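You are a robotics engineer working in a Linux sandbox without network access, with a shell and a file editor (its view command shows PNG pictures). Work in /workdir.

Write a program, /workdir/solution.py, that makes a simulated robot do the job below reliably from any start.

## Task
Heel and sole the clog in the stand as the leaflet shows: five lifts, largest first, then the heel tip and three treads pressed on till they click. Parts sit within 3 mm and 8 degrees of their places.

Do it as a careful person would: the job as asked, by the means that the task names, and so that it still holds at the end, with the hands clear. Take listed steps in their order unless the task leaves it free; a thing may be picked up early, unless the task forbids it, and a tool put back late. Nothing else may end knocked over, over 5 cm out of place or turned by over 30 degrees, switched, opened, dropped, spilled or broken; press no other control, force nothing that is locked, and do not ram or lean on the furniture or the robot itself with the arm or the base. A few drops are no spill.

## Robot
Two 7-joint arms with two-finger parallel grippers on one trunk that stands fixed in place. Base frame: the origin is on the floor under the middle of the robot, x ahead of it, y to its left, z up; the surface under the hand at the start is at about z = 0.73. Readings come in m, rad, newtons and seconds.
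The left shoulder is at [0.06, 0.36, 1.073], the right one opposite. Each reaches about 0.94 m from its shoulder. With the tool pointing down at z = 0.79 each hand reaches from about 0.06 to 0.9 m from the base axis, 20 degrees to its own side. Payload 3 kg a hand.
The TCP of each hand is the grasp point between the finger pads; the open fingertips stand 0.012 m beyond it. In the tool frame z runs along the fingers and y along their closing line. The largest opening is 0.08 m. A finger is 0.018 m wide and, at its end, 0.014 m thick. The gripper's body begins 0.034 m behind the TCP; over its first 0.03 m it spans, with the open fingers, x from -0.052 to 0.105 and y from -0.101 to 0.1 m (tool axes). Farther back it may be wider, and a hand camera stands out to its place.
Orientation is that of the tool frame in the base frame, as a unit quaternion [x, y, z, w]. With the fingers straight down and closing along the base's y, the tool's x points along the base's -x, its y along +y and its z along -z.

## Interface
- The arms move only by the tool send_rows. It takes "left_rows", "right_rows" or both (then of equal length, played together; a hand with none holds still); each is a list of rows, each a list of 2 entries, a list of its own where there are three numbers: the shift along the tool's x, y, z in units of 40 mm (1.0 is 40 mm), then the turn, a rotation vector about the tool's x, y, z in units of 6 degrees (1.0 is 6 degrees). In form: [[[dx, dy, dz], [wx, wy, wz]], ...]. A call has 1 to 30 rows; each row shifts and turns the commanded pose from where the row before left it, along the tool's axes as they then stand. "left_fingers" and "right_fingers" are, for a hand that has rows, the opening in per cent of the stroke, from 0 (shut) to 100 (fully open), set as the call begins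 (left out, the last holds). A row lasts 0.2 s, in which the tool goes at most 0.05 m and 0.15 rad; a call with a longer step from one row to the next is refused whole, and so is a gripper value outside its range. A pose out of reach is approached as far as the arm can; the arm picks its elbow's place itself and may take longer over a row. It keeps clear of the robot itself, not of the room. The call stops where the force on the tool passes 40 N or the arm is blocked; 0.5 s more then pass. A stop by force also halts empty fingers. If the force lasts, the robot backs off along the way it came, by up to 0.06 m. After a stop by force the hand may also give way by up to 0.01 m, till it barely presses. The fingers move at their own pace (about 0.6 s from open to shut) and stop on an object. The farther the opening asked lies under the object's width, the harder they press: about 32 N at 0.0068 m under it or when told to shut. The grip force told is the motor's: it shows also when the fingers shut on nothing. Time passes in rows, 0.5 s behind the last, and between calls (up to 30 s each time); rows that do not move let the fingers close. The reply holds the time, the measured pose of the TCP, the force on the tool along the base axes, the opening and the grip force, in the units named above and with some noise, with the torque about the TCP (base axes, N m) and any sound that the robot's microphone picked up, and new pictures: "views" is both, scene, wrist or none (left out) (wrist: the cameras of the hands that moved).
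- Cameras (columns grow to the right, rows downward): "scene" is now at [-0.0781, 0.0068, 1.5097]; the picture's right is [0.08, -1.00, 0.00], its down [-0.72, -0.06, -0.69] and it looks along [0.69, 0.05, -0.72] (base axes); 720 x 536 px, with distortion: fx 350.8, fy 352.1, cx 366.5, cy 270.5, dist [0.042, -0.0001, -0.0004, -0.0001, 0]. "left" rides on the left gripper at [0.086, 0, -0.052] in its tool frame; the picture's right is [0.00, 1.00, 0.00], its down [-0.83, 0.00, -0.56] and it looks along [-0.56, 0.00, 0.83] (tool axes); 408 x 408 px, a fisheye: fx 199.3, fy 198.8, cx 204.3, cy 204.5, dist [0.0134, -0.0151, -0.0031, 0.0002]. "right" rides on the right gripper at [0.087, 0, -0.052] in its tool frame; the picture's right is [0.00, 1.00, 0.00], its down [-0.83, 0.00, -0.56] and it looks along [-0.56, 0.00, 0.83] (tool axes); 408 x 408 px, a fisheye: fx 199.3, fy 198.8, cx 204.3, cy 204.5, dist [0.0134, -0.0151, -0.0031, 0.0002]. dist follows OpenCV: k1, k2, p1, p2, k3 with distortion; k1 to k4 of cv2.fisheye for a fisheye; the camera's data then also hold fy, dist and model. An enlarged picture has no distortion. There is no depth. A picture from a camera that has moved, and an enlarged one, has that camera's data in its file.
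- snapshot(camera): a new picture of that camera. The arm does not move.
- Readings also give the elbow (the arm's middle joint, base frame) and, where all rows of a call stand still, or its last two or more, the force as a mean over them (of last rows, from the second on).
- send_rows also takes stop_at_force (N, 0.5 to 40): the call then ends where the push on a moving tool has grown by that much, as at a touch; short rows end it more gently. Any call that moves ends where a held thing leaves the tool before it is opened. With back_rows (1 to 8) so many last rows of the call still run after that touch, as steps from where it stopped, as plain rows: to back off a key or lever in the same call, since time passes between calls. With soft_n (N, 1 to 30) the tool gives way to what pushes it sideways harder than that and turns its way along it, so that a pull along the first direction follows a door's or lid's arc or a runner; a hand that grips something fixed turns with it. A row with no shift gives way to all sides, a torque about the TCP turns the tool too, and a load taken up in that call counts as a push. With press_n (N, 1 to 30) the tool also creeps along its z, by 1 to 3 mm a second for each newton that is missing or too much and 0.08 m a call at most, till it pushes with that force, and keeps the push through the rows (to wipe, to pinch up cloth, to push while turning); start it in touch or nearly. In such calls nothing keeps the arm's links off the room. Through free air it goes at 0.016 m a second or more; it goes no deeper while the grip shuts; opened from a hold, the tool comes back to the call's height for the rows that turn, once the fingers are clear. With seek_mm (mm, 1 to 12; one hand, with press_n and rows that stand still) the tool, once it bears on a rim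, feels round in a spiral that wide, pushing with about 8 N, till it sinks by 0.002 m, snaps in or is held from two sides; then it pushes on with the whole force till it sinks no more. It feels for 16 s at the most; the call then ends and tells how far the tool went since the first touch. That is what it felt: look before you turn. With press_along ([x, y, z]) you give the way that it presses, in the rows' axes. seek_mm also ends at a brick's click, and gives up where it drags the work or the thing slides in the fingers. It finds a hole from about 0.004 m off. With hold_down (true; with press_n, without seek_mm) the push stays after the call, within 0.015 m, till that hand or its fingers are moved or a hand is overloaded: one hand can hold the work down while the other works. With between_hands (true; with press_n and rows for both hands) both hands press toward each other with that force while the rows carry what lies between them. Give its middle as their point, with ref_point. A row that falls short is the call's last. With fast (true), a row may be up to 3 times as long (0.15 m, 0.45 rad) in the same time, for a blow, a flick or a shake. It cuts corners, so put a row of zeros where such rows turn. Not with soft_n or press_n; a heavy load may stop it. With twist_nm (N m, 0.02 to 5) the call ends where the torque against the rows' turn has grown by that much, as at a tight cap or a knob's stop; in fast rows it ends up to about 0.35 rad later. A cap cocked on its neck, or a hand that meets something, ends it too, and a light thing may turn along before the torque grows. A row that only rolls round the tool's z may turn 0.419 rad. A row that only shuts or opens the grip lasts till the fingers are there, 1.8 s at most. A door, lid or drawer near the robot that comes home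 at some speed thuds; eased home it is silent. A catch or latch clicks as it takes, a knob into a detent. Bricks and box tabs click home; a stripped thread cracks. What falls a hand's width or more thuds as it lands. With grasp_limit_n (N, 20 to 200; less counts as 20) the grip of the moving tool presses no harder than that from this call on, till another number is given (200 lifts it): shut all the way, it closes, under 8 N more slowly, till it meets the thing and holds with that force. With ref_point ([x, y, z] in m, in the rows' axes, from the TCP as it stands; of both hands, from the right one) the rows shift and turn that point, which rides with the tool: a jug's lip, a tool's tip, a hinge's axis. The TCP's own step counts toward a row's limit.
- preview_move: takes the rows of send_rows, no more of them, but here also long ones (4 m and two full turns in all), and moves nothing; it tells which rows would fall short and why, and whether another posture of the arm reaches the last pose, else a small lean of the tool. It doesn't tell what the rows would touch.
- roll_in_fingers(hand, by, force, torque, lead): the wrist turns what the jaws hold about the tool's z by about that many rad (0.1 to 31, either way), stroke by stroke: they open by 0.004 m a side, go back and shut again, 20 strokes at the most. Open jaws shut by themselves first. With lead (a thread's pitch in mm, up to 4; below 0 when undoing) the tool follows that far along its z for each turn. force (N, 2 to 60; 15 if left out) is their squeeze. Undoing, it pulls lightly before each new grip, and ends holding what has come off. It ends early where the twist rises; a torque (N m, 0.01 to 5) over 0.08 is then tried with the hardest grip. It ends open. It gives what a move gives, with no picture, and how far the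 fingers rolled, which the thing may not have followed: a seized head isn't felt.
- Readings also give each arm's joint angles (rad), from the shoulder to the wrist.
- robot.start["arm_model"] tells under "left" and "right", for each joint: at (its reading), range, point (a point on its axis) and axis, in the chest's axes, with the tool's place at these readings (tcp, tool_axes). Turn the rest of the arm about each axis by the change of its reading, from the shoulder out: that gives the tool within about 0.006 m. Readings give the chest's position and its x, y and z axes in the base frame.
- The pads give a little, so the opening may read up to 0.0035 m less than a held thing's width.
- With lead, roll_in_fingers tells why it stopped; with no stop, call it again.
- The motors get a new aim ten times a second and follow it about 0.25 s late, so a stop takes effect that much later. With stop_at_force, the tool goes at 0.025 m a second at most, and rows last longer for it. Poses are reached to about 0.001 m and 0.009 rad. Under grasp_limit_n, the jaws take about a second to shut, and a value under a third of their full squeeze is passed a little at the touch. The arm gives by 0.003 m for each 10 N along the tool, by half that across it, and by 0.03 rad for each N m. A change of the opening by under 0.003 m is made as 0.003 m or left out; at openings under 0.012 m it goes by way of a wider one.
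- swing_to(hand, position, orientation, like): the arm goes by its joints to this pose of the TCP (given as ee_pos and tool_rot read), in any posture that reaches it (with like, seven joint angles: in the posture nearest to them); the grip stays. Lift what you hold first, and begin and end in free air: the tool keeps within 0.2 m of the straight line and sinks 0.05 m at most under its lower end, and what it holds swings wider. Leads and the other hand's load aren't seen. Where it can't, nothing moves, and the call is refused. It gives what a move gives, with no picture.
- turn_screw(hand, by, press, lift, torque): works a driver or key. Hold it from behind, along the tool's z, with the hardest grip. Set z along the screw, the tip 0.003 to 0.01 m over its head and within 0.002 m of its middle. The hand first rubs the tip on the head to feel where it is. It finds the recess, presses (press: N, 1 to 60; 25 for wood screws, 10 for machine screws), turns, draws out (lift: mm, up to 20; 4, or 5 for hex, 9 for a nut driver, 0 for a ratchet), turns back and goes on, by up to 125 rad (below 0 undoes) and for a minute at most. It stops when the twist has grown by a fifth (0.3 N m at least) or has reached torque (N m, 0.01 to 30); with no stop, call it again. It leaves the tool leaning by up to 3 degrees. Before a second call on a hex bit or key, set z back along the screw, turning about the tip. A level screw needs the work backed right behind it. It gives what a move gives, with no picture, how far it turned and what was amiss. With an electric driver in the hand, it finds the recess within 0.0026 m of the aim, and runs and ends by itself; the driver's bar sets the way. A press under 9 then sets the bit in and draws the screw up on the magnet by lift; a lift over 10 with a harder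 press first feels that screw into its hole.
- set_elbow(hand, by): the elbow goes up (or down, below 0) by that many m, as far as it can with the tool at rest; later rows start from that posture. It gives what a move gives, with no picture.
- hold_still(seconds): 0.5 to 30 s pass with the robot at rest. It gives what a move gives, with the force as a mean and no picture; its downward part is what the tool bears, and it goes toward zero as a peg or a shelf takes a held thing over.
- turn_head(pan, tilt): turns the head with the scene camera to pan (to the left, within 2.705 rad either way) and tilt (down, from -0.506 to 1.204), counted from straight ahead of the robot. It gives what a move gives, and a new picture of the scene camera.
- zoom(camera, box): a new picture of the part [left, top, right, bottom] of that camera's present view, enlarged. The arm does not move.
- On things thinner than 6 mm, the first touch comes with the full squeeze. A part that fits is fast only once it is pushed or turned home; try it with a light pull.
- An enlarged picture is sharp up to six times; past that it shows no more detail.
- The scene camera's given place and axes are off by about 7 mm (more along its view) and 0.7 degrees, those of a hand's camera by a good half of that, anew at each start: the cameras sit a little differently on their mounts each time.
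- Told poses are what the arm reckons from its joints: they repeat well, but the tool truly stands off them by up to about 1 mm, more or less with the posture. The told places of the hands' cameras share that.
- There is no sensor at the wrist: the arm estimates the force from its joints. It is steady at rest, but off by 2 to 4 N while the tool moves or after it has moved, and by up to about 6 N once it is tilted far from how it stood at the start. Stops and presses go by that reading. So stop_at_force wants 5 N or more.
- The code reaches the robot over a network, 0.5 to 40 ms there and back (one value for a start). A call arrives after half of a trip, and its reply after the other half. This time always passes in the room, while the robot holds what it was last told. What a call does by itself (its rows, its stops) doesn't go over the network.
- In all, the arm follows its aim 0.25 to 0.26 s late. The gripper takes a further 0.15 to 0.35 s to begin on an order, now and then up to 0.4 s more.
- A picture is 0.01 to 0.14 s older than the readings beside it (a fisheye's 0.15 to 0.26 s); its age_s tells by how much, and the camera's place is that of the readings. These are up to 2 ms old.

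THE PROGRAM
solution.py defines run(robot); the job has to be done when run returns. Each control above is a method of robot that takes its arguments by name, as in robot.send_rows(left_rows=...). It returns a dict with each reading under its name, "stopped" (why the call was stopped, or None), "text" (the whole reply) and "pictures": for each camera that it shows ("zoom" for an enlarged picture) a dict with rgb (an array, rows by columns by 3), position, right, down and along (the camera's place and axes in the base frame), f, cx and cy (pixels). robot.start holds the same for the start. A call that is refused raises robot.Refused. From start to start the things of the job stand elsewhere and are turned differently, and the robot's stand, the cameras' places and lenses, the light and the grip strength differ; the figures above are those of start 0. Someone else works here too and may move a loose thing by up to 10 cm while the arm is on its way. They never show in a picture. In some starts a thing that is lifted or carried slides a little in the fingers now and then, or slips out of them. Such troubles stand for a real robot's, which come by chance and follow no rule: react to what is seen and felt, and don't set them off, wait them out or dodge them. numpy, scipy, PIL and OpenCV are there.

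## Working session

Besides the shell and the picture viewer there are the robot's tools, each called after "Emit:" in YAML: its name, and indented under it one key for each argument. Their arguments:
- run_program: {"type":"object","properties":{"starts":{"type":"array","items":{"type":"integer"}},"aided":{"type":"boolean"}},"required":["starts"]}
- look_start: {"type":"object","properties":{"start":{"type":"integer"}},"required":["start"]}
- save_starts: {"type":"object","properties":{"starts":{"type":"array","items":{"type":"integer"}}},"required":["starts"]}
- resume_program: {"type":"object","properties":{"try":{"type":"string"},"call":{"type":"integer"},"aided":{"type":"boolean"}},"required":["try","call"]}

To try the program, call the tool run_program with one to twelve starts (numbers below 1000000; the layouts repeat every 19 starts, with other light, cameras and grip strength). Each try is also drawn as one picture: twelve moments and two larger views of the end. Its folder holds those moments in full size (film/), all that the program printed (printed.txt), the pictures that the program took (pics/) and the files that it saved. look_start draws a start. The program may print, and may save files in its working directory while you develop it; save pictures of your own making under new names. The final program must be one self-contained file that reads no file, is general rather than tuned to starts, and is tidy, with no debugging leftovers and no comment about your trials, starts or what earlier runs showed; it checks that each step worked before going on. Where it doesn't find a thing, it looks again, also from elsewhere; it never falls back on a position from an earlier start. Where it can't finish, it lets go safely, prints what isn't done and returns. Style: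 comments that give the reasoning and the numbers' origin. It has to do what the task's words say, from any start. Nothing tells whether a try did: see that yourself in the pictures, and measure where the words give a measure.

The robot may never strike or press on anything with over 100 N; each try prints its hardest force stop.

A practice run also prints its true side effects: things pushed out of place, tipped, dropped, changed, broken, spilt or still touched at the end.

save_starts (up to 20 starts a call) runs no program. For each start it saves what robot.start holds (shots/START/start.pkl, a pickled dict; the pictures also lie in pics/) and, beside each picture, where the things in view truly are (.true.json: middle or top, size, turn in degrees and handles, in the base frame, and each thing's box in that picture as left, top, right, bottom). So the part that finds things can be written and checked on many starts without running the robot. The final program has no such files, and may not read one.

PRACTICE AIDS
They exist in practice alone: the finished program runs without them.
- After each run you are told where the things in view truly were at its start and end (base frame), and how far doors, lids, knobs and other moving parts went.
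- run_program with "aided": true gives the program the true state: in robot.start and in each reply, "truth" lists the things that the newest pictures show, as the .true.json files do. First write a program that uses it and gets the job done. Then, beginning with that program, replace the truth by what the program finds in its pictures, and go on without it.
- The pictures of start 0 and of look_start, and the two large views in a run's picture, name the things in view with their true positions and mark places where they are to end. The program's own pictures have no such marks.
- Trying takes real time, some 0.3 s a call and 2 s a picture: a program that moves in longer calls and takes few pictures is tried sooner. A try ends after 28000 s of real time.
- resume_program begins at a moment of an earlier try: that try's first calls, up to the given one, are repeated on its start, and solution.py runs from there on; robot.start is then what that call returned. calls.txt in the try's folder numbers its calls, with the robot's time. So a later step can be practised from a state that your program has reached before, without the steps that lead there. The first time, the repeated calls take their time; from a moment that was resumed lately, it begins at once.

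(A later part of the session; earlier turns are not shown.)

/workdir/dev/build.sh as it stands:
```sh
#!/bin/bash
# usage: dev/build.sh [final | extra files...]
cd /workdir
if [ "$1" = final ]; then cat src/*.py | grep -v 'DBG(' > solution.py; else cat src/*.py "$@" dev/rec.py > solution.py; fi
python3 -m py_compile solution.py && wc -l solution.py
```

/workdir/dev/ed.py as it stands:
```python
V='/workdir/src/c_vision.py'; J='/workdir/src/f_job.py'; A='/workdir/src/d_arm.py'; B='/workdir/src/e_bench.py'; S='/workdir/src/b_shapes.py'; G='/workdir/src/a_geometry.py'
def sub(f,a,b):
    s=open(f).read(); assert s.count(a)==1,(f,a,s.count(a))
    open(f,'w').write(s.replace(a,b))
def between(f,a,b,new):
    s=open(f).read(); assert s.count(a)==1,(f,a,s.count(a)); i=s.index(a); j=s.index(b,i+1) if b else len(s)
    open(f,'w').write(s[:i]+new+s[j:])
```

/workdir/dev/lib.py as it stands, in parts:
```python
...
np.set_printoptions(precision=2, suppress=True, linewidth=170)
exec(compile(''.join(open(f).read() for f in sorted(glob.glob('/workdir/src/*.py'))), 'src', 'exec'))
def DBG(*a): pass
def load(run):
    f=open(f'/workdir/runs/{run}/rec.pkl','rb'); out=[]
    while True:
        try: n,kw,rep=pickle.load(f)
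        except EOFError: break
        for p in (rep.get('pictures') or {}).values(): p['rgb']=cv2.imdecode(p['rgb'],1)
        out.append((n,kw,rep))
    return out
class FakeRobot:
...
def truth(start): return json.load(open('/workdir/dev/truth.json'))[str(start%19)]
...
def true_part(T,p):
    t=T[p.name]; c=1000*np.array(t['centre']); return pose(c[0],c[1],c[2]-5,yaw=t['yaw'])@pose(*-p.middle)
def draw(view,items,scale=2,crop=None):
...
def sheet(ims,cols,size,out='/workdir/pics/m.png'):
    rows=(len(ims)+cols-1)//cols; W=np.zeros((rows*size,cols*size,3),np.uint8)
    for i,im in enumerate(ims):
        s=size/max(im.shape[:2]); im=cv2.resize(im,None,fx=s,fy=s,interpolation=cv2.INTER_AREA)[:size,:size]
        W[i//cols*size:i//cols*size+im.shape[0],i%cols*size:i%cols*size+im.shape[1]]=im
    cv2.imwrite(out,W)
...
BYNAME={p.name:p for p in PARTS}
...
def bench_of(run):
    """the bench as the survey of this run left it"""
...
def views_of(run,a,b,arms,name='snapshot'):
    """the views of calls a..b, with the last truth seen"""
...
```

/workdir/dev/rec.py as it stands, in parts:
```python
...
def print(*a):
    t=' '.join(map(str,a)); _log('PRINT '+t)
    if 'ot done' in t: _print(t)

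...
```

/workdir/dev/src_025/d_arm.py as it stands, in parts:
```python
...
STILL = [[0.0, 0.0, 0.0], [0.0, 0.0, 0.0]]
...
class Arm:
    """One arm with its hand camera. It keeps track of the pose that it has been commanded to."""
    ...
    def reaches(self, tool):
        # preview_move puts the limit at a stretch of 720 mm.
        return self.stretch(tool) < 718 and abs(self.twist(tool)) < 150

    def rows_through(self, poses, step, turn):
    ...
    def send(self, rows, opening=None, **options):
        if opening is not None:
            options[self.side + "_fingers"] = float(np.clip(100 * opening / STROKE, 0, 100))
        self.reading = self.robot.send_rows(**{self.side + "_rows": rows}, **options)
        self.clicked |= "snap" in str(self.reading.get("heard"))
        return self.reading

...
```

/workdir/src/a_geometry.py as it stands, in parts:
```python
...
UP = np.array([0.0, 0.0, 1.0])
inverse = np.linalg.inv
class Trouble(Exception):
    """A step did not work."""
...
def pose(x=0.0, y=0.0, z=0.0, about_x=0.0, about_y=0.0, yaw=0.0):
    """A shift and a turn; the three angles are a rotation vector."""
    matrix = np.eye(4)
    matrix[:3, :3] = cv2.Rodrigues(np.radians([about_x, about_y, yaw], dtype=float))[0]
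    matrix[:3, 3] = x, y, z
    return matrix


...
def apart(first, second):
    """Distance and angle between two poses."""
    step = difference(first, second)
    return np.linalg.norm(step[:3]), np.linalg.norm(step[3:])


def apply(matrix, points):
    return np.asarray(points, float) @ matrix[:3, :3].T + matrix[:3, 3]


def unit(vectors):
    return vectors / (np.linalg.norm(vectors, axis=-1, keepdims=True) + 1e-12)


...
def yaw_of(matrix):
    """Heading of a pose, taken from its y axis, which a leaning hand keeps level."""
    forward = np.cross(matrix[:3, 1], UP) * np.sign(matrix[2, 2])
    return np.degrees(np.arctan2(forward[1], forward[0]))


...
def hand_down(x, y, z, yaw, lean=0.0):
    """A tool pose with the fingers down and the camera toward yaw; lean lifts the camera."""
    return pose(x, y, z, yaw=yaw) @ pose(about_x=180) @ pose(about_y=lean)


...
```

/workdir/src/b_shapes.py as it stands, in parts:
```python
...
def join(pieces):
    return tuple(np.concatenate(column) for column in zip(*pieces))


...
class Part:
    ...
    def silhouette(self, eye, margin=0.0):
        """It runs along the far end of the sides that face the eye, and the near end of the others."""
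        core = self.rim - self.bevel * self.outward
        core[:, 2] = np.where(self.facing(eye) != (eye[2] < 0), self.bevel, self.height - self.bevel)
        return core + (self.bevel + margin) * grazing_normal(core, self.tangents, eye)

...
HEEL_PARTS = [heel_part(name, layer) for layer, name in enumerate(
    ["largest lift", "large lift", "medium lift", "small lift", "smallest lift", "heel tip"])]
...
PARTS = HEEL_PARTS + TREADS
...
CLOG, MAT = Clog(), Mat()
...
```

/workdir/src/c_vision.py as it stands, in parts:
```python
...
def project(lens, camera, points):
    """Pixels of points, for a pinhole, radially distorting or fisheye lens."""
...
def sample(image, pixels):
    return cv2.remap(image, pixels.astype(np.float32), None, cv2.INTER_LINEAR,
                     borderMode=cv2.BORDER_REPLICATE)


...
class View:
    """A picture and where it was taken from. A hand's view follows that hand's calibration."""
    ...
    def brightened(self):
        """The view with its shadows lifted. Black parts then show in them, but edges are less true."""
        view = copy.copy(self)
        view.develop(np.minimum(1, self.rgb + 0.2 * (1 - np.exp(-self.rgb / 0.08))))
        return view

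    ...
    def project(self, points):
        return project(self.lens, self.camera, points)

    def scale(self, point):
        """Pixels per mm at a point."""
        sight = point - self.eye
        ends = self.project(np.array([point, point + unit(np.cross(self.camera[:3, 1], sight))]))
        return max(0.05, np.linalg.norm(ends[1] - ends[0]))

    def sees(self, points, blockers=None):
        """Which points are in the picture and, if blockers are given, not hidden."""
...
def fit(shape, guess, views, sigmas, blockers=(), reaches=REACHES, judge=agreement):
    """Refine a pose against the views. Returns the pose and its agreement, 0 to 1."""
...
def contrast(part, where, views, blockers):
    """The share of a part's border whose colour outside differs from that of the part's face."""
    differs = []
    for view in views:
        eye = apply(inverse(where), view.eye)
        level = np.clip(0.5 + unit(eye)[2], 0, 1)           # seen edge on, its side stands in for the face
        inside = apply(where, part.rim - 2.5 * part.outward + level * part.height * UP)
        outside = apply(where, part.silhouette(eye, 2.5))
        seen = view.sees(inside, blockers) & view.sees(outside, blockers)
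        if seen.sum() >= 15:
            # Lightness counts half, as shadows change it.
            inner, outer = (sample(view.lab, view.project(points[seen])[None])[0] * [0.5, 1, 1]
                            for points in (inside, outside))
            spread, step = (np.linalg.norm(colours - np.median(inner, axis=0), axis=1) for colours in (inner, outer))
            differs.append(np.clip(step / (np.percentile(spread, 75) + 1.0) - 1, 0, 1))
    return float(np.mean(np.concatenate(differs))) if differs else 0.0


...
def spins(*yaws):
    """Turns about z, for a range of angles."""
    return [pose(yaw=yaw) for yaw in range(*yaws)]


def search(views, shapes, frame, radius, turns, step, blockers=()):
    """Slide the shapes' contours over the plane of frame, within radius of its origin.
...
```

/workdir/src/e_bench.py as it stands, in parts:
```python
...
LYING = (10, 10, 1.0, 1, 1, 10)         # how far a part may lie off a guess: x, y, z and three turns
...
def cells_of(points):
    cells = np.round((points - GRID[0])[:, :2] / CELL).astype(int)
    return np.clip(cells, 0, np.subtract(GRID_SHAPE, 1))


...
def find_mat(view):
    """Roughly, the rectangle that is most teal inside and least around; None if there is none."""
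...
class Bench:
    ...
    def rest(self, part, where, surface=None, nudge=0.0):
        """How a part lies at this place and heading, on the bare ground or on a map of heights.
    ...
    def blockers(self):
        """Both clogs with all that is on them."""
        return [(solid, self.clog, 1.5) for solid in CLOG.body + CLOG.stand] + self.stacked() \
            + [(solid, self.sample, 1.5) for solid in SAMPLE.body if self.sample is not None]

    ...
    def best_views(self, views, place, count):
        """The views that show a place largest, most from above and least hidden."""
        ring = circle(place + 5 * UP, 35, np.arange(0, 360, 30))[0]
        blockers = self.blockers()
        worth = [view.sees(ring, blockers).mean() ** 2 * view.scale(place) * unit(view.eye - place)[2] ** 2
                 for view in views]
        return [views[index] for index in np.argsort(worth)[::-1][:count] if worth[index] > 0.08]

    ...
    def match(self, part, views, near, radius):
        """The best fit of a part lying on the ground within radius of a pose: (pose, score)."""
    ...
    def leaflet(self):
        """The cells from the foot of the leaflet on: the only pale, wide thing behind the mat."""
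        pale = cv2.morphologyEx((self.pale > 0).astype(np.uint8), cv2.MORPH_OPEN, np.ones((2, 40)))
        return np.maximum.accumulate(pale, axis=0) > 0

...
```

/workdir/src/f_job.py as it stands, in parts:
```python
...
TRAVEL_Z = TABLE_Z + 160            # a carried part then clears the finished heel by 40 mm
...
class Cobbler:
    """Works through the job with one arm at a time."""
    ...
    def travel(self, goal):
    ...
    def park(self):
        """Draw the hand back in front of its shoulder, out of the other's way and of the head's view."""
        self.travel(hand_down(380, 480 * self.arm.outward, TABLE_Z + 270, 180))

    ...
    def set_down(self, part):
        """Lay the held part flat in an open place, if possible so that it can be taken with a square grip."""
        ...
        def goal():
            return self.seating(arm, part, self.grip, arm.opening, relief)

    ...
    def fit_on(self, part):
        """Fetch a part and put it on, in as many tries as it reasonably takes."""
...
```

View /workdir/pics/m.png

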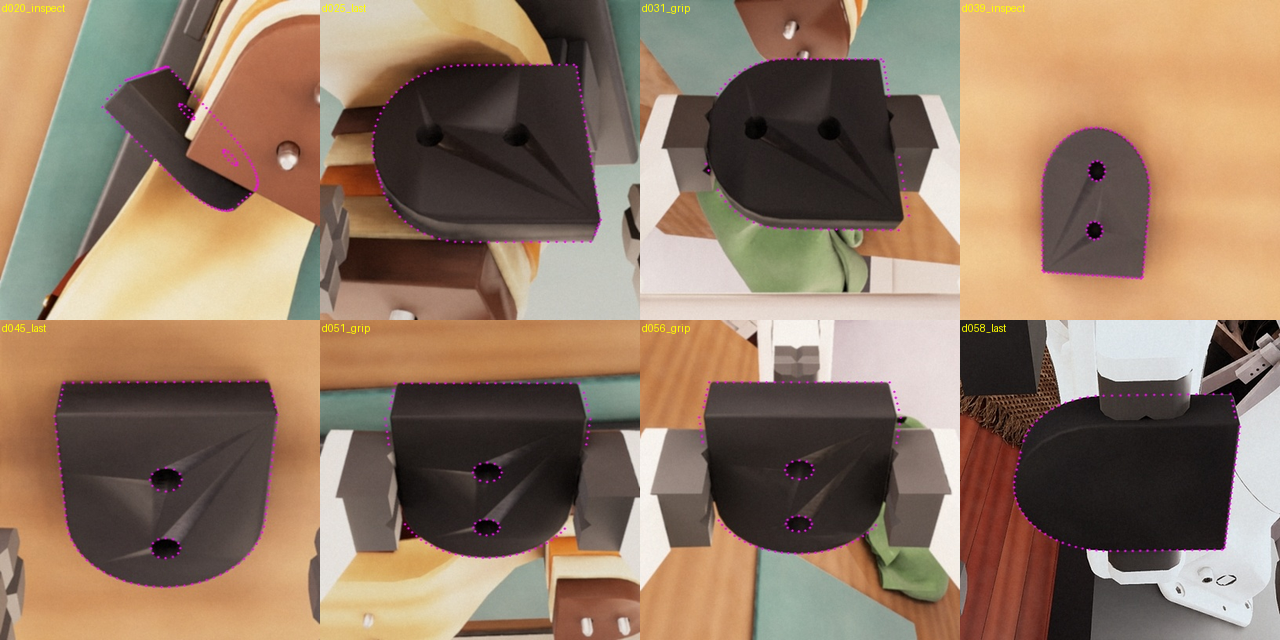

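```bash
cd /workdir && export OMP_NUM_THREADS=1 && cat dev/t35.py | head -30; cat > dev/t47.py <<'E'
import sys; sys.path.insert(0,'/workdir/dev')
from lib import *
import os
for run in sys.argv[1:]:
    if os.path.exists(f'/tmp/bench_{run}.pkl'): os.remove(f'/tmp/bench_{run}.pkl')
    s=int(run.split('start')[1]); T=truth(s); b,arms,wide,st=bench_of(run); L=b.loose; out=[]
    for p in PARTS:
        if p not in L: out.append('MISS'); continue
        e=np.linalg.norm((apply(L[p],p.middle+5*UP)-1000*np.array(T[p.name]['centre']))[:2]); sc=[x[p][1] for x in b.spots if p in x and x[p][0] is L[p]][0]
        out.append('%.2f%s'%(sc,'' if e<5 else '(%d off)'%e))
    used=[id(w) for w in L.values()]
    false=[round(max(f[1] for f in x.values()),2) for x in b.spots if not any(id(f[0]) in used for f in x.values())]
    print(run,' '.join(out),'| false',max(false,default=0),flush=True)
E
python dev/t47.py 025_start{39,40,41,42,43} 023_start{7,26} 022_start{11,13} > /tmp/a.txt 2>&1 & python dev/t47.py 025_start{44,46,47,48,53} 022_start{14,16,17,18} > /tmp/b.txt 2>&1; wait; cat /tmp/a.txt /tmp/b.txt
```

```text
import sys; sys.path.insert(0,'/workdir/dev')
from lib import *
def bright(v,g):
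    v=copy.copy(v)
    lab=cv2.cvtColor((np.asarray(v.lens['rgb'],np.float32)/255)**g,cv2.COLOR_RGB2Lab); v.lab=cv2.GaussianBlur(lab,(0,0),.8)
    v.grain=max(0.15,np.median(np.linalg.norm(v.lab[2:]-v.lab[:-2],axis=2))/2); return v
runs=sorted(r.split('/')[-1] for r in glob.glob('/workdir/runs/01[6-9]*')+glob.glob('/workdir/runs/020*'))
for run in runs[int(sys.argv[1])::2]:
    s=int(run.split('start')[1]); T=truth(s); b,arms,wide,start=bench_of(run); out=[]
    for g in (1,):
        vs=wide; t0=time.time(); b.spots=[]; b.find_parts(vs,b.mat[:3,3],np.inf)
        tr={p:true_part(T,p) for p in PARTS if p.name in T}
        sc={p:max([sp[p][1] for sp in b.spots if np.linalg.norm((sp[p][0]-w)[:2,3])<12] or [0]) for p,w in tr.items()}
        false=[max(map(score_of,sp.values())) for sp in b.spots if all(np.linalg.norm((max(sp.values(),key=score_of)[0]-w)[:2,3])>20 for w in tr.values())]
        L=b.loose; wrong=sum(p not in L or np.linalg.norm((L[p]-w)[:2,3])>12 for p,w in tr.items()); worst=min(sc,key=sc.get)
        out.append('%.2f %-8s mean %.2f f %.2f w%d'%(sc[worst],worst.name[:8],np.mean(list(sc.values())),max(false or [0]),wrong))
    print("%-12s"%run,round(time.time()-t0),len(tr),' | '.join(out),flush=True)
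Still running in the background as job /tmp/bash_jobs.1000/18dcdf9fa950 (pid 7743).
```

```bash
cat /tmp/a.txt /tmp/b.txt
```

```text
025_start39 0.93 0.87 0.96 0.82 0.92 0.92 0.69 0.90 0.49 | false 0.39
025_start40 0.99 0.94 0.94 0.75 0.60 0.84 0.61 0.78 0.55 | false 0.35
025_start41 0.96 0.79 0.93 0.90 0.96 0.75 0.74 0.86 0.53 | false 0.4
025_start42 0.89 0.89 0.88 0.87 0.49 0.98 0.61 0.97 0.56 | false 0.39
025_start43 0.80 0.90 0.96 0.82 0.46 0.89 0.66 0.75 0.91 | false 0.4
023_start7 0.96 0.89 0.98 0.83 0.98 0.90 0.77 0.95 0.66(239 off) | false 0.61
023_start26 0.94 0.91 0.94 0.80 0.96 0.75 0.90 0.82 0.60 | false 0.33
022_start11 0.94 0.93 0.81 0.89 0.96 0.73 0.84 0.72 0.51 | false 0.46
022_start13 0.96 0.78 0.88 0.87 0.99 0.91 0.85 0.83 0.54 | false 0.41
025_start44 0.97 0.88 0.93 0.89 0.97 0.84 MISS 0.63 0.94 | false 0.31
025_start46 0.87 0.91 0.96 0.91 0.69 0.67 0.56 0.85 0.59 | false 0.41
025_start47 0.95 0.88 0.91 0.91 0.86 0.94 0.58 0.89 0.59 | false 0.43
025_start48 0.94 0.88 0.86 0.85 0.88 0.92 0.70 0.78 0.94 | false 0.37
025_start53 0.97 0.88 0.93 0.78 0.89 0.85 0.68 0.98 0.59 | false 0.42
022_start14 0.91 0.80 0.92 0.83 0.55 0.84 0.85 0.82 0.91 | false 0.39
022_start16 0.91 0.89 0.87 0.82 0.64 0.76 0.76 0.95 0.58 | false 0.46
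022_start17 0.57 0.93 0.90 0.81 0.93 0.92 0.63 0.99 0.93 | false 0.36
022_start18 0.94 0.87 0.98 0.80 0.32 0.83 0.69 0.94 0.59 | false 0.47
```

```bash
cd /workdir && export OMP_NUM_THREADS=1 && sed -i "s#sorted(glob.glob('/workdir/src/\*.py'))#sorted(glob.glob(__import__('os').environ.get('SRC','/workdir/src')+'/*.py'))#" dev/lib.py && (SRC=dev/src_025 python dev/t47.py 025_start44 022_start18 025_start42 > /tmp/a.txt 2>&1 & SRC=dev/src_025 python dev/t47.py 023_start7 025_start43 025_start39 > /tmp/b.txt 2>&1; wait; cat /tmp/a.txt /tmp/b.txt)
```

```text
025_start44 0.97 0.88 0.93 0.89 0.97 0.83 MISS 0.61 0.94 | false 0.31
022_start18 0.94 0.87 0.98 0.80 0.31(578 off) 0.83 0.69 0.95 0.59 | false 0.46
025_start42 0.89 0.89 0.88 0.87 0.48 0.98 0.62 0.97 0.56 | false 0.39
023_start7 0.96 0.89 0.98 0.83 0.98 0.89 0.77 0.95 0.66(239 off) | false 0.6
025_start43 0.79 0.90 0.96 0.82 0.44 0.89 0.66 0.72 0.91 | false 0.4
025_start39 0.93 0.87 0.96 0.82 0.92 0.92 0.69 0.90 0.48 | false 0.41
```

```bash
cd /workdir && export OMP_NUM_THREADS=1 && grep -A3 "locate toe plate" runs/025_start44/log.txt | head -5 | cut -c1-150; cat > dev/t48.py <<'E'
import sys; sys.path.insert(0,'/workdir/dev')
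from lib import *
ims=[]
for run,name in (('025_start44','toe plate'),('022_start18','smallest lift'),('025_start43','smallest lift')):
    s=int(run.split('start')[1]); T=truth(s); b,arms,wide,st=bench_of(run); p=BYNAME[name]; w=b.rest(p,true_part(T,p)); c=w[:3,3]
    vs=[v.brightened() for v in wide]; best=b.best_views(vs,c,4); bl=b.blockers()
    print(run,name,c,len(best),'leaflet',b.leaflet()[tuple(cells_of(c[None])[0])])
    for v in best:
        f,sc=fit(p,w,[v],LYING,bl); h=search([v],[p],w,12,spins(0,360,15),2.,bl)[0]
        print('   ',round(v.scale(c),2),'fit',round(sc,2),'contrast',round(contrast(p,f,[v],bl),2),'search',round(h[0],2),np.round(apart(h[2],w)),round(contrast(p,h[2],[v],bl),2))
        u=v.project(c[None])[0].round().astype(int); im=np.pad(v.lens['rgb'][:,:,::-1],((45,45),(45,45),(0,0)))
        ims.append(cv2.resize(im[u[1]:u[1]+90,u[0]:u[0]+90],None,fx=3,fy=3,interpolation=cv2.INTER_CUBIC))
    ims+=[np.zeros((9,9,3),np.uint8)]*(4-len(best))
sheet(ims,4,270)
E
python dev/t48.py
```

```text
[228] locate toe plate 
[257] inspect toe plate {'toe plate': (0.85), 'ball tread': (0.4), 'front tread': (0.38)}
      truth [ 665. -504.  735.] rel [433.  -9.  -1.] tilt 0
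[260] plan toe plate ('right', 'cost', 3, 'yaw', -90, 'tilt', 0, 41, 0, ([ 0. ,  0. , 14.8]))
025_start44 toe plate [ 665.   -504.    730.26] 4 leaflet False
    0.62 fit 0.92 contrast 0.28 search 0.69 [2. 0.] 0.34
    0.6 fit 0.83 contrast 1.0 search 0.74 [3. 0.] 1.0
    0.37 fit 0.65 contrast 0.08 search 0.54 [2. 0.] 0.46
    0.45 fit 0.57 contrast 0.09 search 0.61 [4. 0.] 0.01
022_start18 smallest lift [770.52 167.   734.89] 4 leaflet False
    0.71 fit 0.68 contrast 0.55 search 0.5 [0. 0.] 0.51
    0.7 fit 0.63 contrast 0.59 search 0.52 [0. 0.] 0.6
    0.41 fit 0.79 contrast 0.34 search 0.45 [3. 0.] 0.31
    0.37 fit 0.81 contrast 0.29 search 0.45 [3. 0.] 0.33
025_start43 smallest lift [791.52 270.43 736.71] 4 leaflet False
    0.8 fit 0.76 contrast 0.73 search 0.51 [0. 0.] 0.72
    0.56 fit 0.75 contrast 0.65 search 0.41 [3. 0.] 0.51
    0.47 fit 0.81 contrast 0.64 search 0.46 [0. 0.] 0.58
    0.38 fit 0.67 contrast 0.5 search 0.36 [0. 0.] 0.49
```

View /workdir/pics/m.png

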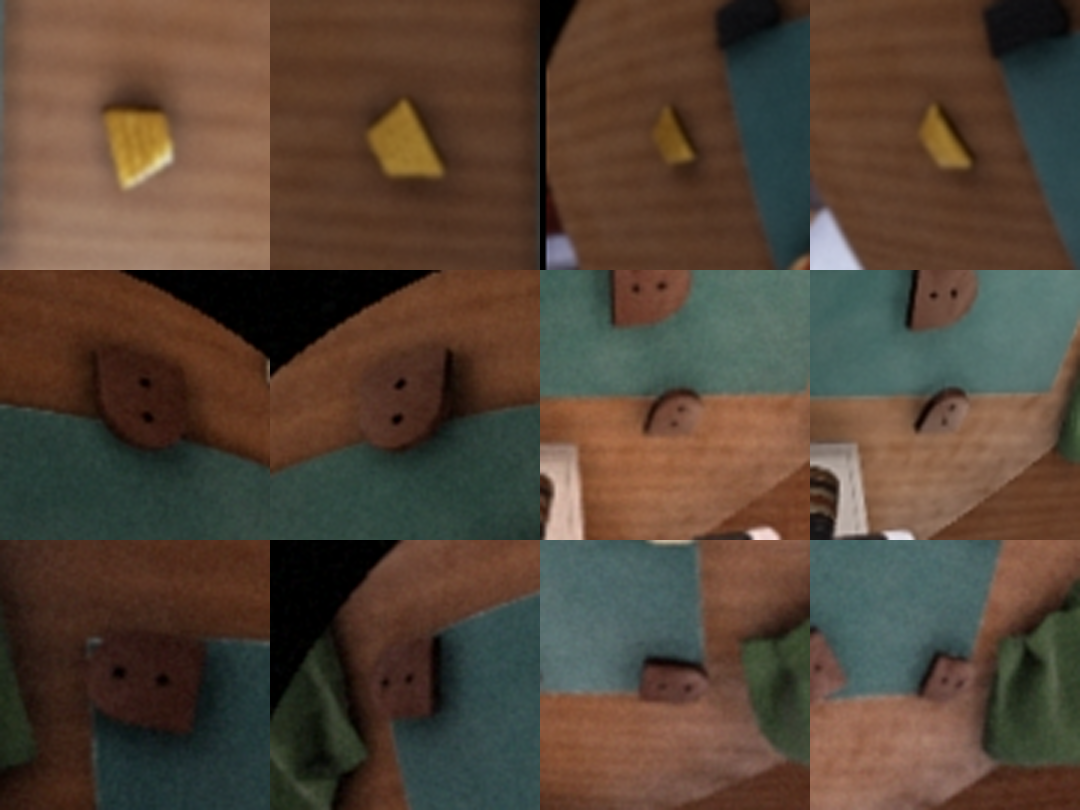

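```bash
cd /workdir && export OMP_NUM_THREADS=1 && cat > dev/t49.py <<'E'
import sys; sys.path.insert(0,'/workdir/dev')
from lib import *
def parts_of(part,where,views,blockers):
    out=[]
    for view in views:
        eye=apply(inverse(where),view.eye); level=np.clip(0.5+unit(eye)[2],0,1)
        inside=apply(where,part.rim-2.5*part.outward+level*part.height*UP); outside=apply(where,part.silhouette(eye,2.5))
        seen=view.sees(inside,blockers)&view.sees(outside,blockers)
        if seen.sum()>=15: out.append([sample(view.lab,view.project(p[seen])[None])[0] for p in (inside,outside)])
    return out
D=[]
for run in '025_start39 025_start40 025_start41 025_start42 025_start43 023_start7 023_start26 022_start11 022_start13 025_start44 025_start46 025_start47 025_start48 025_start53 022_start14 022_start16 022_start17 022_start18'.split():
    s=int(run.split('start')[1]); T=truth(s); b,arms,wide,st=bench_of(run); vs=[v.brightened() for v in wide]; bl=b.blockers()
    tr={p:true_part(T,p) for p in PARTS}
    for p,w in tr.items():
        best=b.best_views(vs,w[:3,3],3); w,_=b.match(p,best,b.rest(p,w),6); w,a=fit(p,w,best,LYING,bl,(1.2,.8))
        D.append((run,p.name,True,a,parts_of(p,w,best,bl)))
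    for sp in b.spots:
        for p,(w,sc) in sp.items():
            if all(np.linalg.norm((w-t)[:2,3])>30 for t in tr.values()):
                best=b.best_views(vs,w[:3,3],3)
                if best: w,a=fit(p,w,best,LYING,bl,(1.2,.8)); D.append((run,p.name,False,a,parts_of(p,w,best,bl)))
pickle.dump(D,open('/tmp/contrast.pkl','wb'))
E
python dev/t49.py; cat > dev/t50.py <<'E'
import pickle,numpy as np
D=pickle.load(open('/tmp/contrast.pkl','rb'))
def con(P,wl=.5,pct=75,cap=99,pair=False,floor=1.):
    out=[]
    for i,o in P:
        i=i*[wl,1,1]; o=o*[wl,1,1]; m=np.median(i,axis=0); sp=np.linalg.norm(i-m,axis=1); st=np.linalg.norm(o-m,axis=1)
        if pair: st=np.minimum(st,np.linalg.norm(o-i,axis=1))
        out.append(np.clip(st/(min(np.percentile(sp,pct),cap)+floor)-1,0,1))
    return np.mean(np.concatenate(out)) if out else 0
for kw in [{},dict(pct=50),dict(pair=True),dict(pair=True,cap=4),dict(pair=True,cap=2.5),dict(pair=True,cap=1.5),dict(pair=True,pct=50),dict(pair=True,pct=50,cap=3),dict(pair=True,pct=50,cap=3,wl=.3),dict(pair=True,pct=50,cap=3,wl=.15),dict(pair=True,cap=3,wl=.15),dict(pair=True,cap=3,wl=.3,floor=.5)]:
    S=np.array([d[3]*con(d[4],**kw) for d in D]); t=np.array([d[2] for d in D])
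    print(kw,'true',np.sort(S[t])[:6].round(2),np.median(S[t]).round(2),'false',np.sort(S[~t])[::-1][[0,1,3,10,30,100]].round(2),(~t).sum())
E
python dev/t50.py
```

```text
{} true [0.28 0.3  0.46 0.48 0.49 0.51] 0.88 false [0.76 0.76 0.73 0.61 0.5  0.41] 589
{'pct': 50} true [0.4  0.54 0.57 0.58 0.62 0.62] 0.9 false [0.79 0.78 0.78 0.68 0.55 0.46] 589
{'pair': True} true [0.21 0.26 0.4  0.41 0.41 0.43] 0.86 false [0.73 0.71 0.69 0.53 0.49 0.39] 589
{'pair': True, 'cap': 4} true [0.26 0.4  0.41 0.42 0.47 0.47] 0.88 false [0.73 0.71 0.69 0.6  0.49 0.4 ] 589
{'pair': True, 'cap': 2.5} true [0.32 0.45 0.48 0.52 0.56 0.57] 0.9 false [0.75 0.73 0.71 0.61 0.5  0.41] 589
{'pair': True, 'cap': 1.5} true [0.48 0.58 0.63 0.64 0.66 0.66] 0.9 false [0.77 0.73 0.72 0.62 0.51 0.42] 589
{'pair': True, 'pct': 50} true [0.32 0.45 0.47 0.54 0.55 0.55] 0.89 false [0.73 0.72 0.7  0.62 0.49 0.4 ] 589
{'pair': True, 'pct': 50, 'cap': 3} true [0.33 0.47 0.48 0.56 0.57 0.57] 0.9 false [0.76 0.73 0.72 0.62 0.5  0.42] 589
{'pair': True, 'pct': 50, 'cap': 3, 'wl': 0.3} true [0.33 0.45 0.52 0.54 0.56 0.57] 0.89 false [0.75 0.73 0.72 0.62 0.5  0.41] 589
{'pair': True, 'pct': 50, 'cap': 3, 'wl': 0.15} true [0.36 0.46 0.49 0.55 0.56 0.57] 0.88 false [0.76 0.73 0.72 0.62 0.5  0.41] 589
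{'pair': True, 'cap': 3, 'wl': 0.15} true [0.27 0.4  0.47 0.48 0.49 0.49] 0.86 false [0.74 0.73 0.71 0.62 0.49 0.4 ] 589
{'pair': True, 'cap': 3, 'wl': 0.3, 'floor': 0.5} true [0.34 0.45 0.53 0.54 0.56 0.56] 0.89 false [0.77 0.73 0.72 0.62 0.5  0.41] 589
```

```bash
cd /workdir && export OMP_NUM_THREADS=1 && python - <<'E'
import sys; sys.path.insert(0,'dev')
from ed import *
sub(V,'''            spread, step = (np.linalg.norm(colours - np.median(inner, axis=0), axis=1) for colours in (inner, outer))
            differs.append(np.clip(step / (np.percentile(spread, 75) + 1.0) - 1, 0, 1))
''','''            step = np.minimum(*(np.linalg.norm(outer - face, axis=1) for face in (inner, np.median(inner, axis=0))))
            differs.append(np.clip(step / 2.5 - 1, 0, 1))   # 2.5 is a difference that is just seen
''')
E
python dev/t47.py 025_start{39,40,41,42,43} 023_start{7,26} 022_start{11,13} > /tmp/a.txt 2>&1 & python dev/t47.py 025_start{44,46,47,48,53} 022_start{14,16,17,18} > /tmp/b.txt 2>&1; wait; cat /tmp/a.txt /tmp/b.txt
```

```text
Still running in the background as job /tmp/bash_jobs.1000/50af1ca07163 (pid 8027).
```

```bash
cat /tmp/a.txt /tmp/b.txt
```

```text
025_start39 0.93 0.87 0.96 0.82 0.96 0.94 0.69 0.96 0.65 | false 0.4
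025_start40 0.99 0.94 0.94 0.75 0.79 0.84 0.66 0.89 0.63 | false 0.38
025_start41 0.97 0.78 0.94 0.90 0.96 0.97 0.74 0.92 0.70 | false 0.39
025_start42 0.89 0.89 0.94 0.87 0.67 0.98 0.74 0.97 0.68 | false 0.38
025_start43 0.87 0.90 0.96 0.82 0.58 0.90 0.66 0.97 0.91 | false 0.44
023_start7 0.96 0.89 0.98 0.83 0.98 0.94 0.77 0.98 0.68 | false 0.68
023_start26 0.94 0.91 0.94 0.80 0.97 0.86 0.90 0.93 0.71 | false 0.41
022_start11 0.94 0.93 0.86 0.89 0.96 0.86 0.84 0.80 0.64 | false 0.46
022_start13 0.96 0.78 0.88 0.87 0.99 0.91 0.89 0.90 0.73 | false 0.4
025_start44 0.97 0.88 0.93 0.89 0.97 0.95 0.62 0.85 0.94 | false 0.38
025_start46 0.89 0.91 0.96 0.91 0.74 0.91 0.66 0.89 0.65 | false 0.42
025_start47 0.95 0.88 0.91 0.91 0.95 0.96 0.73 0.97 0.67 | false 0.4
025_start48 0.94 0.88 0.90 0.85 0.93 0.95 0.81 0.95 0.94 | false 0.41
025_start53 0.97 0.88 0.93 0.78 0.92 0.95 0.74 0.98 0.67 | false 0.39
022_start14 0.91 0.80 0.92 0.83 0.79 0.94 0.85 0.93 0.91 | false 0.39
022_start16 0.96 0.89 0.87 0.82 0.66 0.83 0.80 0.95 0.74 | false 0.44
022_start17 0.68 0.93 0.90 0.81 0.93 0.94 0.64 0.99 0.93 | false 0.34
022_start18 0.94 0.87 0.98 0.80 0.49 0.92 0.70 0.96 0.72 | false 0.55
```

```bash
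cd /workdir && cat > dev/x2.py <<'E'


# ---- dev: the fingers are opened over the stand, to practise the recovery
_mount=Cobbler.mount; _dropped=set()
_DROP={'medium lift':(-60,-25,30),'smallest lift':(-60,-25,30),'heel tip':(-60,-25,30),'toe plate':(-60,-20,30),'ball tread':(-20,140,60),'front tread':(-60,60,50)}
def _m(k,part,seek):
    b,arm=k.bench,k.arm
    if part.name in _DROP and part.name not in _dropped:
        _dropped.add(part.name); a,z,w=_DROP[part.name]
        rng=np.random.default_rng(int(b.clog[0,3]*7+abs(b.clog[1,3])*13)+PARTS.index(part))
        x=rng.uniform(a,z); y=rng.uniform(-w,w)
        at=apply(b.clog,[x,y,0]); goal=arm.aim.copy(); goal[:2,3]=at[:2]
        if not arm.reaches(goal): goal=hand_down(*at[:2],TRAVEL_Z,180)
        d=unit((goal-arm.aim)[:3,3]*[1,1,0]); speed=rng.choice([0.1,0.1,15])
        k.travel(pose(*-1.5*speed*d)@goal)
        arm.send(arm.rows_through([pose(*1.5*speed*d)@goal],speed+.01,7.5)+[STILL]*6,arm.opening+5); arm.aim=arm.tool
        raise Trouble('TEST DROP')
    return _mount(k,part,seek)
Cobbler.mount=_m
def _w(k):
    for k.arm in k.arms: k.park()
    skip=False
    for part in PARTS:
        if skip and part in HEEL_PARTS: continue
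        try: k.fit_on(part)
        except Trouble as t:
            print(part.name,'GIVEN UP',t)
            if k.grip is not None: k.set_down(part)
            skip=True
    k.park()
Cobbler.work=_w
E
dev/build.sh dev/x2.py
```

```text
2034 solution.py
```

Emit:
run_program:
  starts: [57,59,61,65]
  aided: true

```text
start 57: the program ran to its end; ended at 1491 s after 451 calls; force stops 0; side effects: none; picture: runs/027_start57/film.png
truly, at the start (base frame, m): largest heel lift middle [0.71, 0.223, 0.741], turned -82.0 degrees; large heel lift middle [0.543, 0.323, 0.74], turned 98.0 degrees; medium heel lift middle [0.611, 0.227, 0.741], turned -51.0 degrees; small heel lift middle [0.733, 0.031, 0.741], turned -156.0 degrees; smallest heel lift middle [0.741, 0.381, 0.741], turned -8.0 degrees; black heel tip middle [0.783, 0.251, 0.741], turned -10.0 degrees; ball tread middle [0.529, -0.12, 0.738], turned 88.0 degrees; front tread middle [0.665, -0.302, 0.741], turned -161.0 degrees; toe plate middle [0.657, -0.158, 0.741], turned 101.0 degrees; unfinished wooden clog middle [0.625, 0.03, 0.792], turned -90.0 degrees; iron shoe stand middle [0.625, 0.03, 0.774], turned -90.0 degrees; finished wooden clog middle [0.752, -0.195, 0.778], turned -90.0 degrees; teal work mat middle [0.68, 0.03, 0.733], turned -90.0 degrees
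truly, at the end (base frame, m): largest heel lift middle [0.71, 0.223, 0.741], turned -82.0 degrees; large heel lift middle [0.543, 0.323, 0.74], turned 98.0 degrees; medium heel lift middle [0.611, 0.227, 0.741], turned -51.0 degrees; small heel lift middle [0.734, 0.031, 0.741], turned -156.0 degrees; smallest heel lift middle [0.741, 0.381, 0.741], turned -8.0 degrees; black heel tip middle [0.783, 0.251, 0.741], turned -10.0 degrees; ball tread middle [0.626, 0.003, 0.831], turned -90.0 degrees; front tread middle [0.626, -0.031, 0.831], turned -90.0 degrees; toe plate middle [0.626, -0.065, 0.831], turned -90.0 degrees
Not done: largest lift, large lift, medium lift, small lift, smallest lift, heel tip

start 59: the program ran to its end; ended at 4046 s after 1117 calls; force stops 0; side effects: none; picture: runs/027_start59/film.png
truly, at the start (base frame, m): largest heel lift middle [0.71, 0.073, 0.741], turned -82.0 degrees; large heel lift middle [0.572, 0.252, 0.739], turned 3.0 degrees; medium heel lift middle [0.62, 0.071, 0.741], turned -85.0 degrees; small heel lift middle [0.736, -0.07, 0.741], turned 7.0 degrees; smallest heel lift middle [0.539, 0.116, 0.739], turned 131.0 degrees; black heel tip middle [0.779, -0.183, 0.741], turned -114.0 degrees; ball tread middle [0.645, -0.499, 0.739], turned 135.0 degrees; front tread middle [0.472, -0.415, 0.735], turned -165.0 degrees; toe plate middle [0.561, -0.43, 0.741], turned -142.0 degrees; unfinished wooden clog middle [0.625, -0.12, 0.792], turned -90.0 degrees; iron shoe stand middle [0.625, -0.12, 0.774], turned -90.0 degrees; finished wooden clog middle [0.752, -0.345, 0.778], turned -90.0 degrees; teal work mat middle [0.68, -0.12, 0.733], turned -90.0 degrees
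truly, at the end (base frame, m): largest heel lift middle [0.626, -0.029, 0.781], turned -91.0 degrees; large heel lift middle [0.626, -0.031, 0.791], turned -91.0 degrees; medium heel lift middle [0.626, -0.032, 0.801], turned -91.0 degrees; small heel lift middle [0.626, -0.033, 0.811], turned -91.0 degrees; smallest heel lift middle [0.626, -0.034, 0.821], turned -91.0 degrees; black heel tip middle [0.626, -0.035, 0.832], turned -90.0 degrees; ball tread middle [0.626, -0.148, 0.831], turned -90.0 degrees; front tread middle [0.58, -0.074, 0.763], turned -103.0 degrees; toe plate middle [0.451, -0.091, 0.735], turned -117.0 degrees
Not done: toe plate, front tread

start 61: the program ran to its end; ended at 2684 s after 817 calls; force stops 0; side effects: none; picture: runs/027_start61/film.png
truly, at the start (base frame, m): largest heel lift middle [0.66, 0.173, 0.741], turned -82.0 degrees; large heel lift middle [0.498, 0.291, 0.741], turned 122.0 degrees; medium heel lift middle [0.511, 0.2, 0.741], turned 67.0 degrees; small heel lift middle [0.734, 0.138, 0.741], turned 169.0 degrees; smallest heel lift middle [0.76, 0.269, 0.741], turned -3.0 degrees; black heel tip middle [0.716, -0.065, 0.741], turned -12.0 degrees; ball tread middle [0.541, -0.298, 0.741], turned 95.0 degrees; front tread middle [0.549, -0.458, 0.735], turned 62.0 degrees; toe plate middle [0.51, -0.204, 0.741], turned 117.0 degrees; unfinished wooden clog middle [0.575, -0.02, 0.792], turned -90.0 degrees; finished wooden clog middle [0.702, -0.245, 0.778], turned -90.0 degrees; iron shoe stand middle [0.575, -0.02, 0.774], turned -90.0 degrees; green shorts middle [0.746, 0.512, 0.763], its own corners (two of the hem, then the upper outer ends) [[0.7, 0.523, 0.731], [0.709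, 0.394, 0.731], [0.814, 0.394, 0.736], [0.839, 0.543, 0.732]], the middle of its top edge [0.766, 0.437, 0.731], 18% lying open; teal work mat middle [0.63, -0.02, 0.733], turned -90.0 degrees; clog leaflet middle [0.897, -0.083, 0.863], turned -84.0 degrees
truly, at the end (base frame, m): largest heel lift middle [0.576, 0.071, 0.781], turned -88.0 degrees; large heel lift middle [0.576, 0.07, 0.791], turned -88.0 degrees; medium heel lift middle [0.576, 0.069, 0.801], turned -88.0 degrees; small heel lift middle [0.576, 0.068, 0.811], turned -88.0 degrees; smallest heel lift middle [0.576, 0.067, 0.821], turned -88.0 degrees; black heel tip middle [0.576, 0.066, 0.832], turned -90.0 degrees; ball tread middle [0.651, -0.098, 0.741], turned 66.0 degrees; front tread middle [0.576, -0.082, 0.831], turned -90.0 degrees; toe plate middle [0.577, -0.116, 0.831], turned -90.0 degrees; green shorts middle [0.746, 0.512, 0.763], its own corners (two of the hem, then the upper outer ends) [[0.7, 0.523, 0.731], [0.709, 0.394, 0.731], [0.814, 0.394, 0.736], [0.839, 0.543, 0.732]], the middle of its top edge [0.766, 0.437, 0.731], 18% lying open
Not done: ball tread

start 65: the program ran to its end; ended at 2249 s after 695 calls; force stops 0; side effects: none; picture: runs/027_start65/film.png
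truly, at the start (base frame, m): largest heel lift middle [0.715, 0.258, 0.741], turned -61.0 degrees; large heel lift middle [0.559, 0.417, 0.741], turned -146.0 degrees; medium heel lift middle [0.586, 0.334, 0.741], turned 12.0 degrees; small heel lift middle [0.678, 0.035, 0.741], turned 30.0 degrees; smallest heel lift middle [0.74, 0.391, 0.741], turned -158.0 degrees; black heel tip middle [0.738, 0.155, 0.741], turned -46.0 degrees; ball tread middle [0.453, -0.034, 0.735], turned 168.0 degrees; front tread middle [0.394, -0.166, 0.735], turned -143.0 degrees; toe plate middle [0.562, -0.284, 0.74], turned -21.0 degrees; unfinished wooden clog middle [0.575, 0.08, 0.792], turned -90.0 degrees; iron shoe stand middle [0.575, 0.08, 0.774], turned -90.0 degrees; finished wooden clog middle [0.702, -0.145, 0.778], turned -90.0 degrees; teal work mat middle [0.63, 0.08, 0.733], turned -90.0 degrees
truly, at the end (base frame, m): largest heel lift middle [0.576, 0.17, 0.781], turned -93.0 degrees; large heel lift middle [0.576, 0.169, 0.791], turned -93.0 degrees; medium heel lift middle [0.576, 0.168, 0.801], turned -93.0 degrees; small heel lift middle [0.576, 0.167, 0.811], turned -92.0 degrees; smallest heel lift middle [0.577, 0.166, 0.821], turned -90.0 degrees; black heel tip middle [0.576, 0.164, 0.832], turned -90.0 degrees; ball tread middle [0.628, -0.072, 0.746], turned -98.0 degrees; front tread middle [0.576, 0.017, 0.831], turned -90.0 degrees; toe plate middle [0.576, -0.017, 0.831], turned -90.0 degrees
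Not done: ball tread
```

```bash
cd /workdir; head -14 runs/027_start57/log.txt | cut -c1-190; grep -n "GIVEN" runs/027*/log.txt
```

```text
[2] locate largest lift 
[47] unwound  (1.58, ([-0.08, -0.02, -0.28,  2.53, -0.01,  0.63, -0.35]))
PRINT largest lift GIVEN UP it is not to be seen
[66] locate toe plate 
[72] unwound  (1.53, ([ 0.55, -0.02,  0.34,  2.54,  0.01,  0.62,  1.24]))
[112] inspect toe plate {'medium lift': (0.32), 'small lift': (0.27), 'heel tip': (0.3), 'toe plate': (0.31), 'ball tread': (0.91), 'front tread': (0.44)}
      truth [ 657. -158.  741.] rel [-737. -433.   11.] tilt 0
[118] unwound  (1.57, ([-0.34, -0.02, -0.02,  2.54, -0.01,  0.62, -0.35]))
[126] inspect toe plate {'largest lift': (0.27), 'large lift': (0.25), 'medium lift': (0.27), 'small lift': (0.28), 'smallest lift': (0.3), 'heel tip': (0.32), 'toe plate': (0.44), 'ball tre
      truth [ 657. -158.  741.] rel [-737. -433.   11.] tilt 0
[135] inspect toe plate {'largest lift': (0.37), 'large lift': (0.43), 'medium lift': (0.34), 'small lift': (0.45), 'smallest lift': (0.42), 'heel tip': (0.39), 'toe plate': (0.45), 'ball tr
      truth [ 657. -158.  741.] rel [-737. -433.   11.] tilt 0
[144] inspect toe plate {'largest lift': (0.31), 'large lift': (0.31), 'medium lift': (0.35), 'small lift': (0.32), 'smallest lift': (0.31), 'heel tip': (0.37), 'toe plate': (0.41), 'ball tr
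      truth [ 657. -158.  741.] rel [-737. -433.   11.] tilt 0
runs/027_start57/log.txt:3:PRINT largest lift GIVEN UP it is not to be seen
runs/027_start59/log.txt:240:PRINT toe plate GIVEN UP it could not be put on
runs/027_start59/log.txt:382:PRINT front tread GIVEN UP it could not be put on
runs/027_start61/log.txt:275:PRINT ball tread GIVEN UP it could not be put on
runs/027_start65/log.txt:217:PRINT ball tread GIVEN UP it could not be put on
```

```bash
cd /workdir && export OMP_NUM_THREADS=1 && cat > dev/t51.py <<'E'
import sys; sys.path.insert(0,'/workdir/dev')
from lib import *
run='027_start57'
f=open(f'/workdir/runs/{run}/rec.pkl','rb'); st=pickle.load(f)[2]
for p in st['pictures'].values(): p['rgb']=cv2.imdecode(p['rgb'],1)
arms={s:Arm(FakeRobot(st),s) for s in('left','right')}
H=[]
for i in range(1,70):
    n,kw,rep=pickle.load(f)
    if n=='turn_head':
        p=rep['pictures']['scene']; p['rgb']=cv2.imdecode(p['rgb'],1); v=View(p); m=find_mat(v); H.append((v,m)); print(i,kw,None if m is None else (m[:3,3],yaw_of(m)))
vs,T=views_of(run,1,27,arms); print(T['teal work mat'])
v,m=H[0]
cv2.imwrite('pics/h.png',draw(v,[(MAT,m,(255,0,255))],1))
sheet([cv2.imread('pics/h.png')]+[w.lens['rgb'][:,:,::-1] for w in vs[:5]],3,400)
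E
python dev/t51.py
```

```text
3 {'pan': 0.0, 'tilt': 0.8} (array([751.31, 424.38, 736.  ]), np.float64(-21.0))
23 {'pan': 0.0, 'tilt': 0.8} (array([753.51, 423.75, 736.  ]), np.float64(-18.0))
44 {'pan': 0.0, 'tilt': 0.8} (array([752.21, 426.71, 736.  ]), np.float64(-21.0))
67 {'pan': 0.0, 'tilt': 0.8} (array([752.21, 426.71, 736.  ]), np.float64(-21.0))
{'name': 'teal work mat', 'centre': [0.68, 0.03, 0.733], 'size': [0.72, 0.26, 0.006], 'yaw': -90.0, 'tilt': 0, 'foot_top_z': [0.73, 0.736]}
```

View /workdir/pics/m.png

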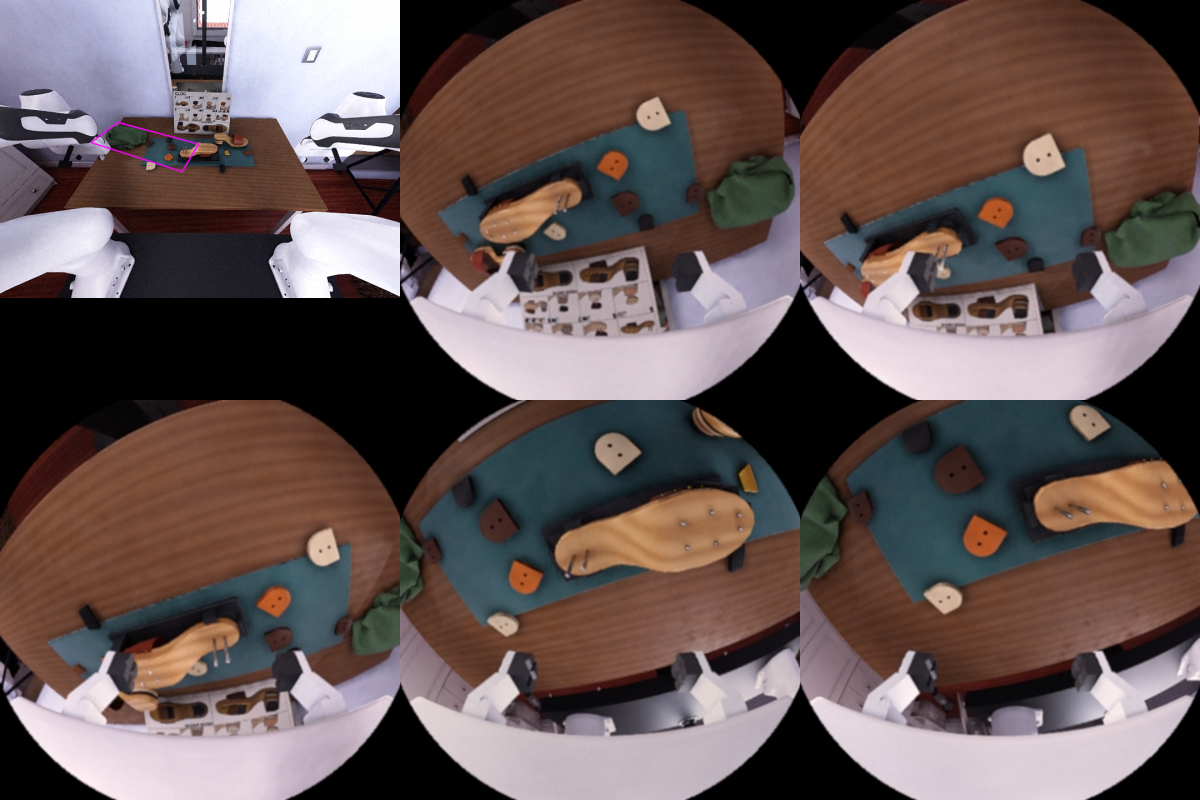

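Emit:
save_starts:
  starts: [200,201,202,203,204,205,206,207,208,209,210,211,212,213,214,215,216,217,218,219]

```text
shots/200: start.pkl, pics/000_scene.true.json, pics/000_right.true.json, pics/000_left.true.json
shots/201: start.pkl, pics/000_scene.true.json, pics/000_right.true.json, pics/000_left.true.json
shots/202: start.pkl, pics/000_scene.true.json, pics/000_right.true.json, pics/000_left.true.json
shots/203: start.pkl, pics/000_scene.true.json, pics/000_right.true.json, pics/000_left.true.json
shots/204: start.pkl, pics/000_scene.true.json, pics/000_right.true.json, pics/000_left.true.json
shots/205: start.pkl, pics/000_scene.true.json, pics/000_right.true.json, pics/000_left.true.json
shots/206: start.pkl, pics/000_scene.true.json, pics/000_right.true.json, pics/000_left.true.json
shots/207: start.pkl, pics/000_scene.true.json, pics/000_right.true.json, pics/000_left.true.json
shots/208: start.pkl, pics/000_scene.true.json, pics/000_right.true.json, pics/000_left.true.json
shots/209: start.pkl, pics/000_scene.true.json, pics/000_right.true.json, pics/000_left.true.json
shots/210: start.pkl, pics/000_scene.true.json, pics/000_right.true.json, pics/000_left.true.json
shots/211: start.pkl, pics/000_scene.true.json, pics/000_right.true.json, pics/000_left.true.json
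shots/212: start.pkl, pics/000_scene.true.json, pics/000_right.true.json, pics/000_left.true.json
shots/213: start.pkl, pics/000_scene.true.json, pics/000_right.true.json, pics/000_left.true.json
shots/214: start.pkl, pics/000_scene.true.json, pics/000_right.true.json, pics/000_left.true.json
shots/215: start.pkl, pics/000_scene.true.json, pics/000_right.true.json, pics/000_left.true.json
shots/216: start.pkl, pics/000_scene.true.json, pics/000_right.true.json, pics/000_left.true.json
shots/217: start.pkl, pics/000_scene.true.json, pics/000_right.true.json, pics/000_left.true.json
shots/218: start.pkl, pics/000_scene.true.json, pics/000_right.true.json, pics/000_left.true.json
shots/219: start.pkl, pics/000_scene.true.json, pics/000_right.true.json, pics/000_left.true.json
```

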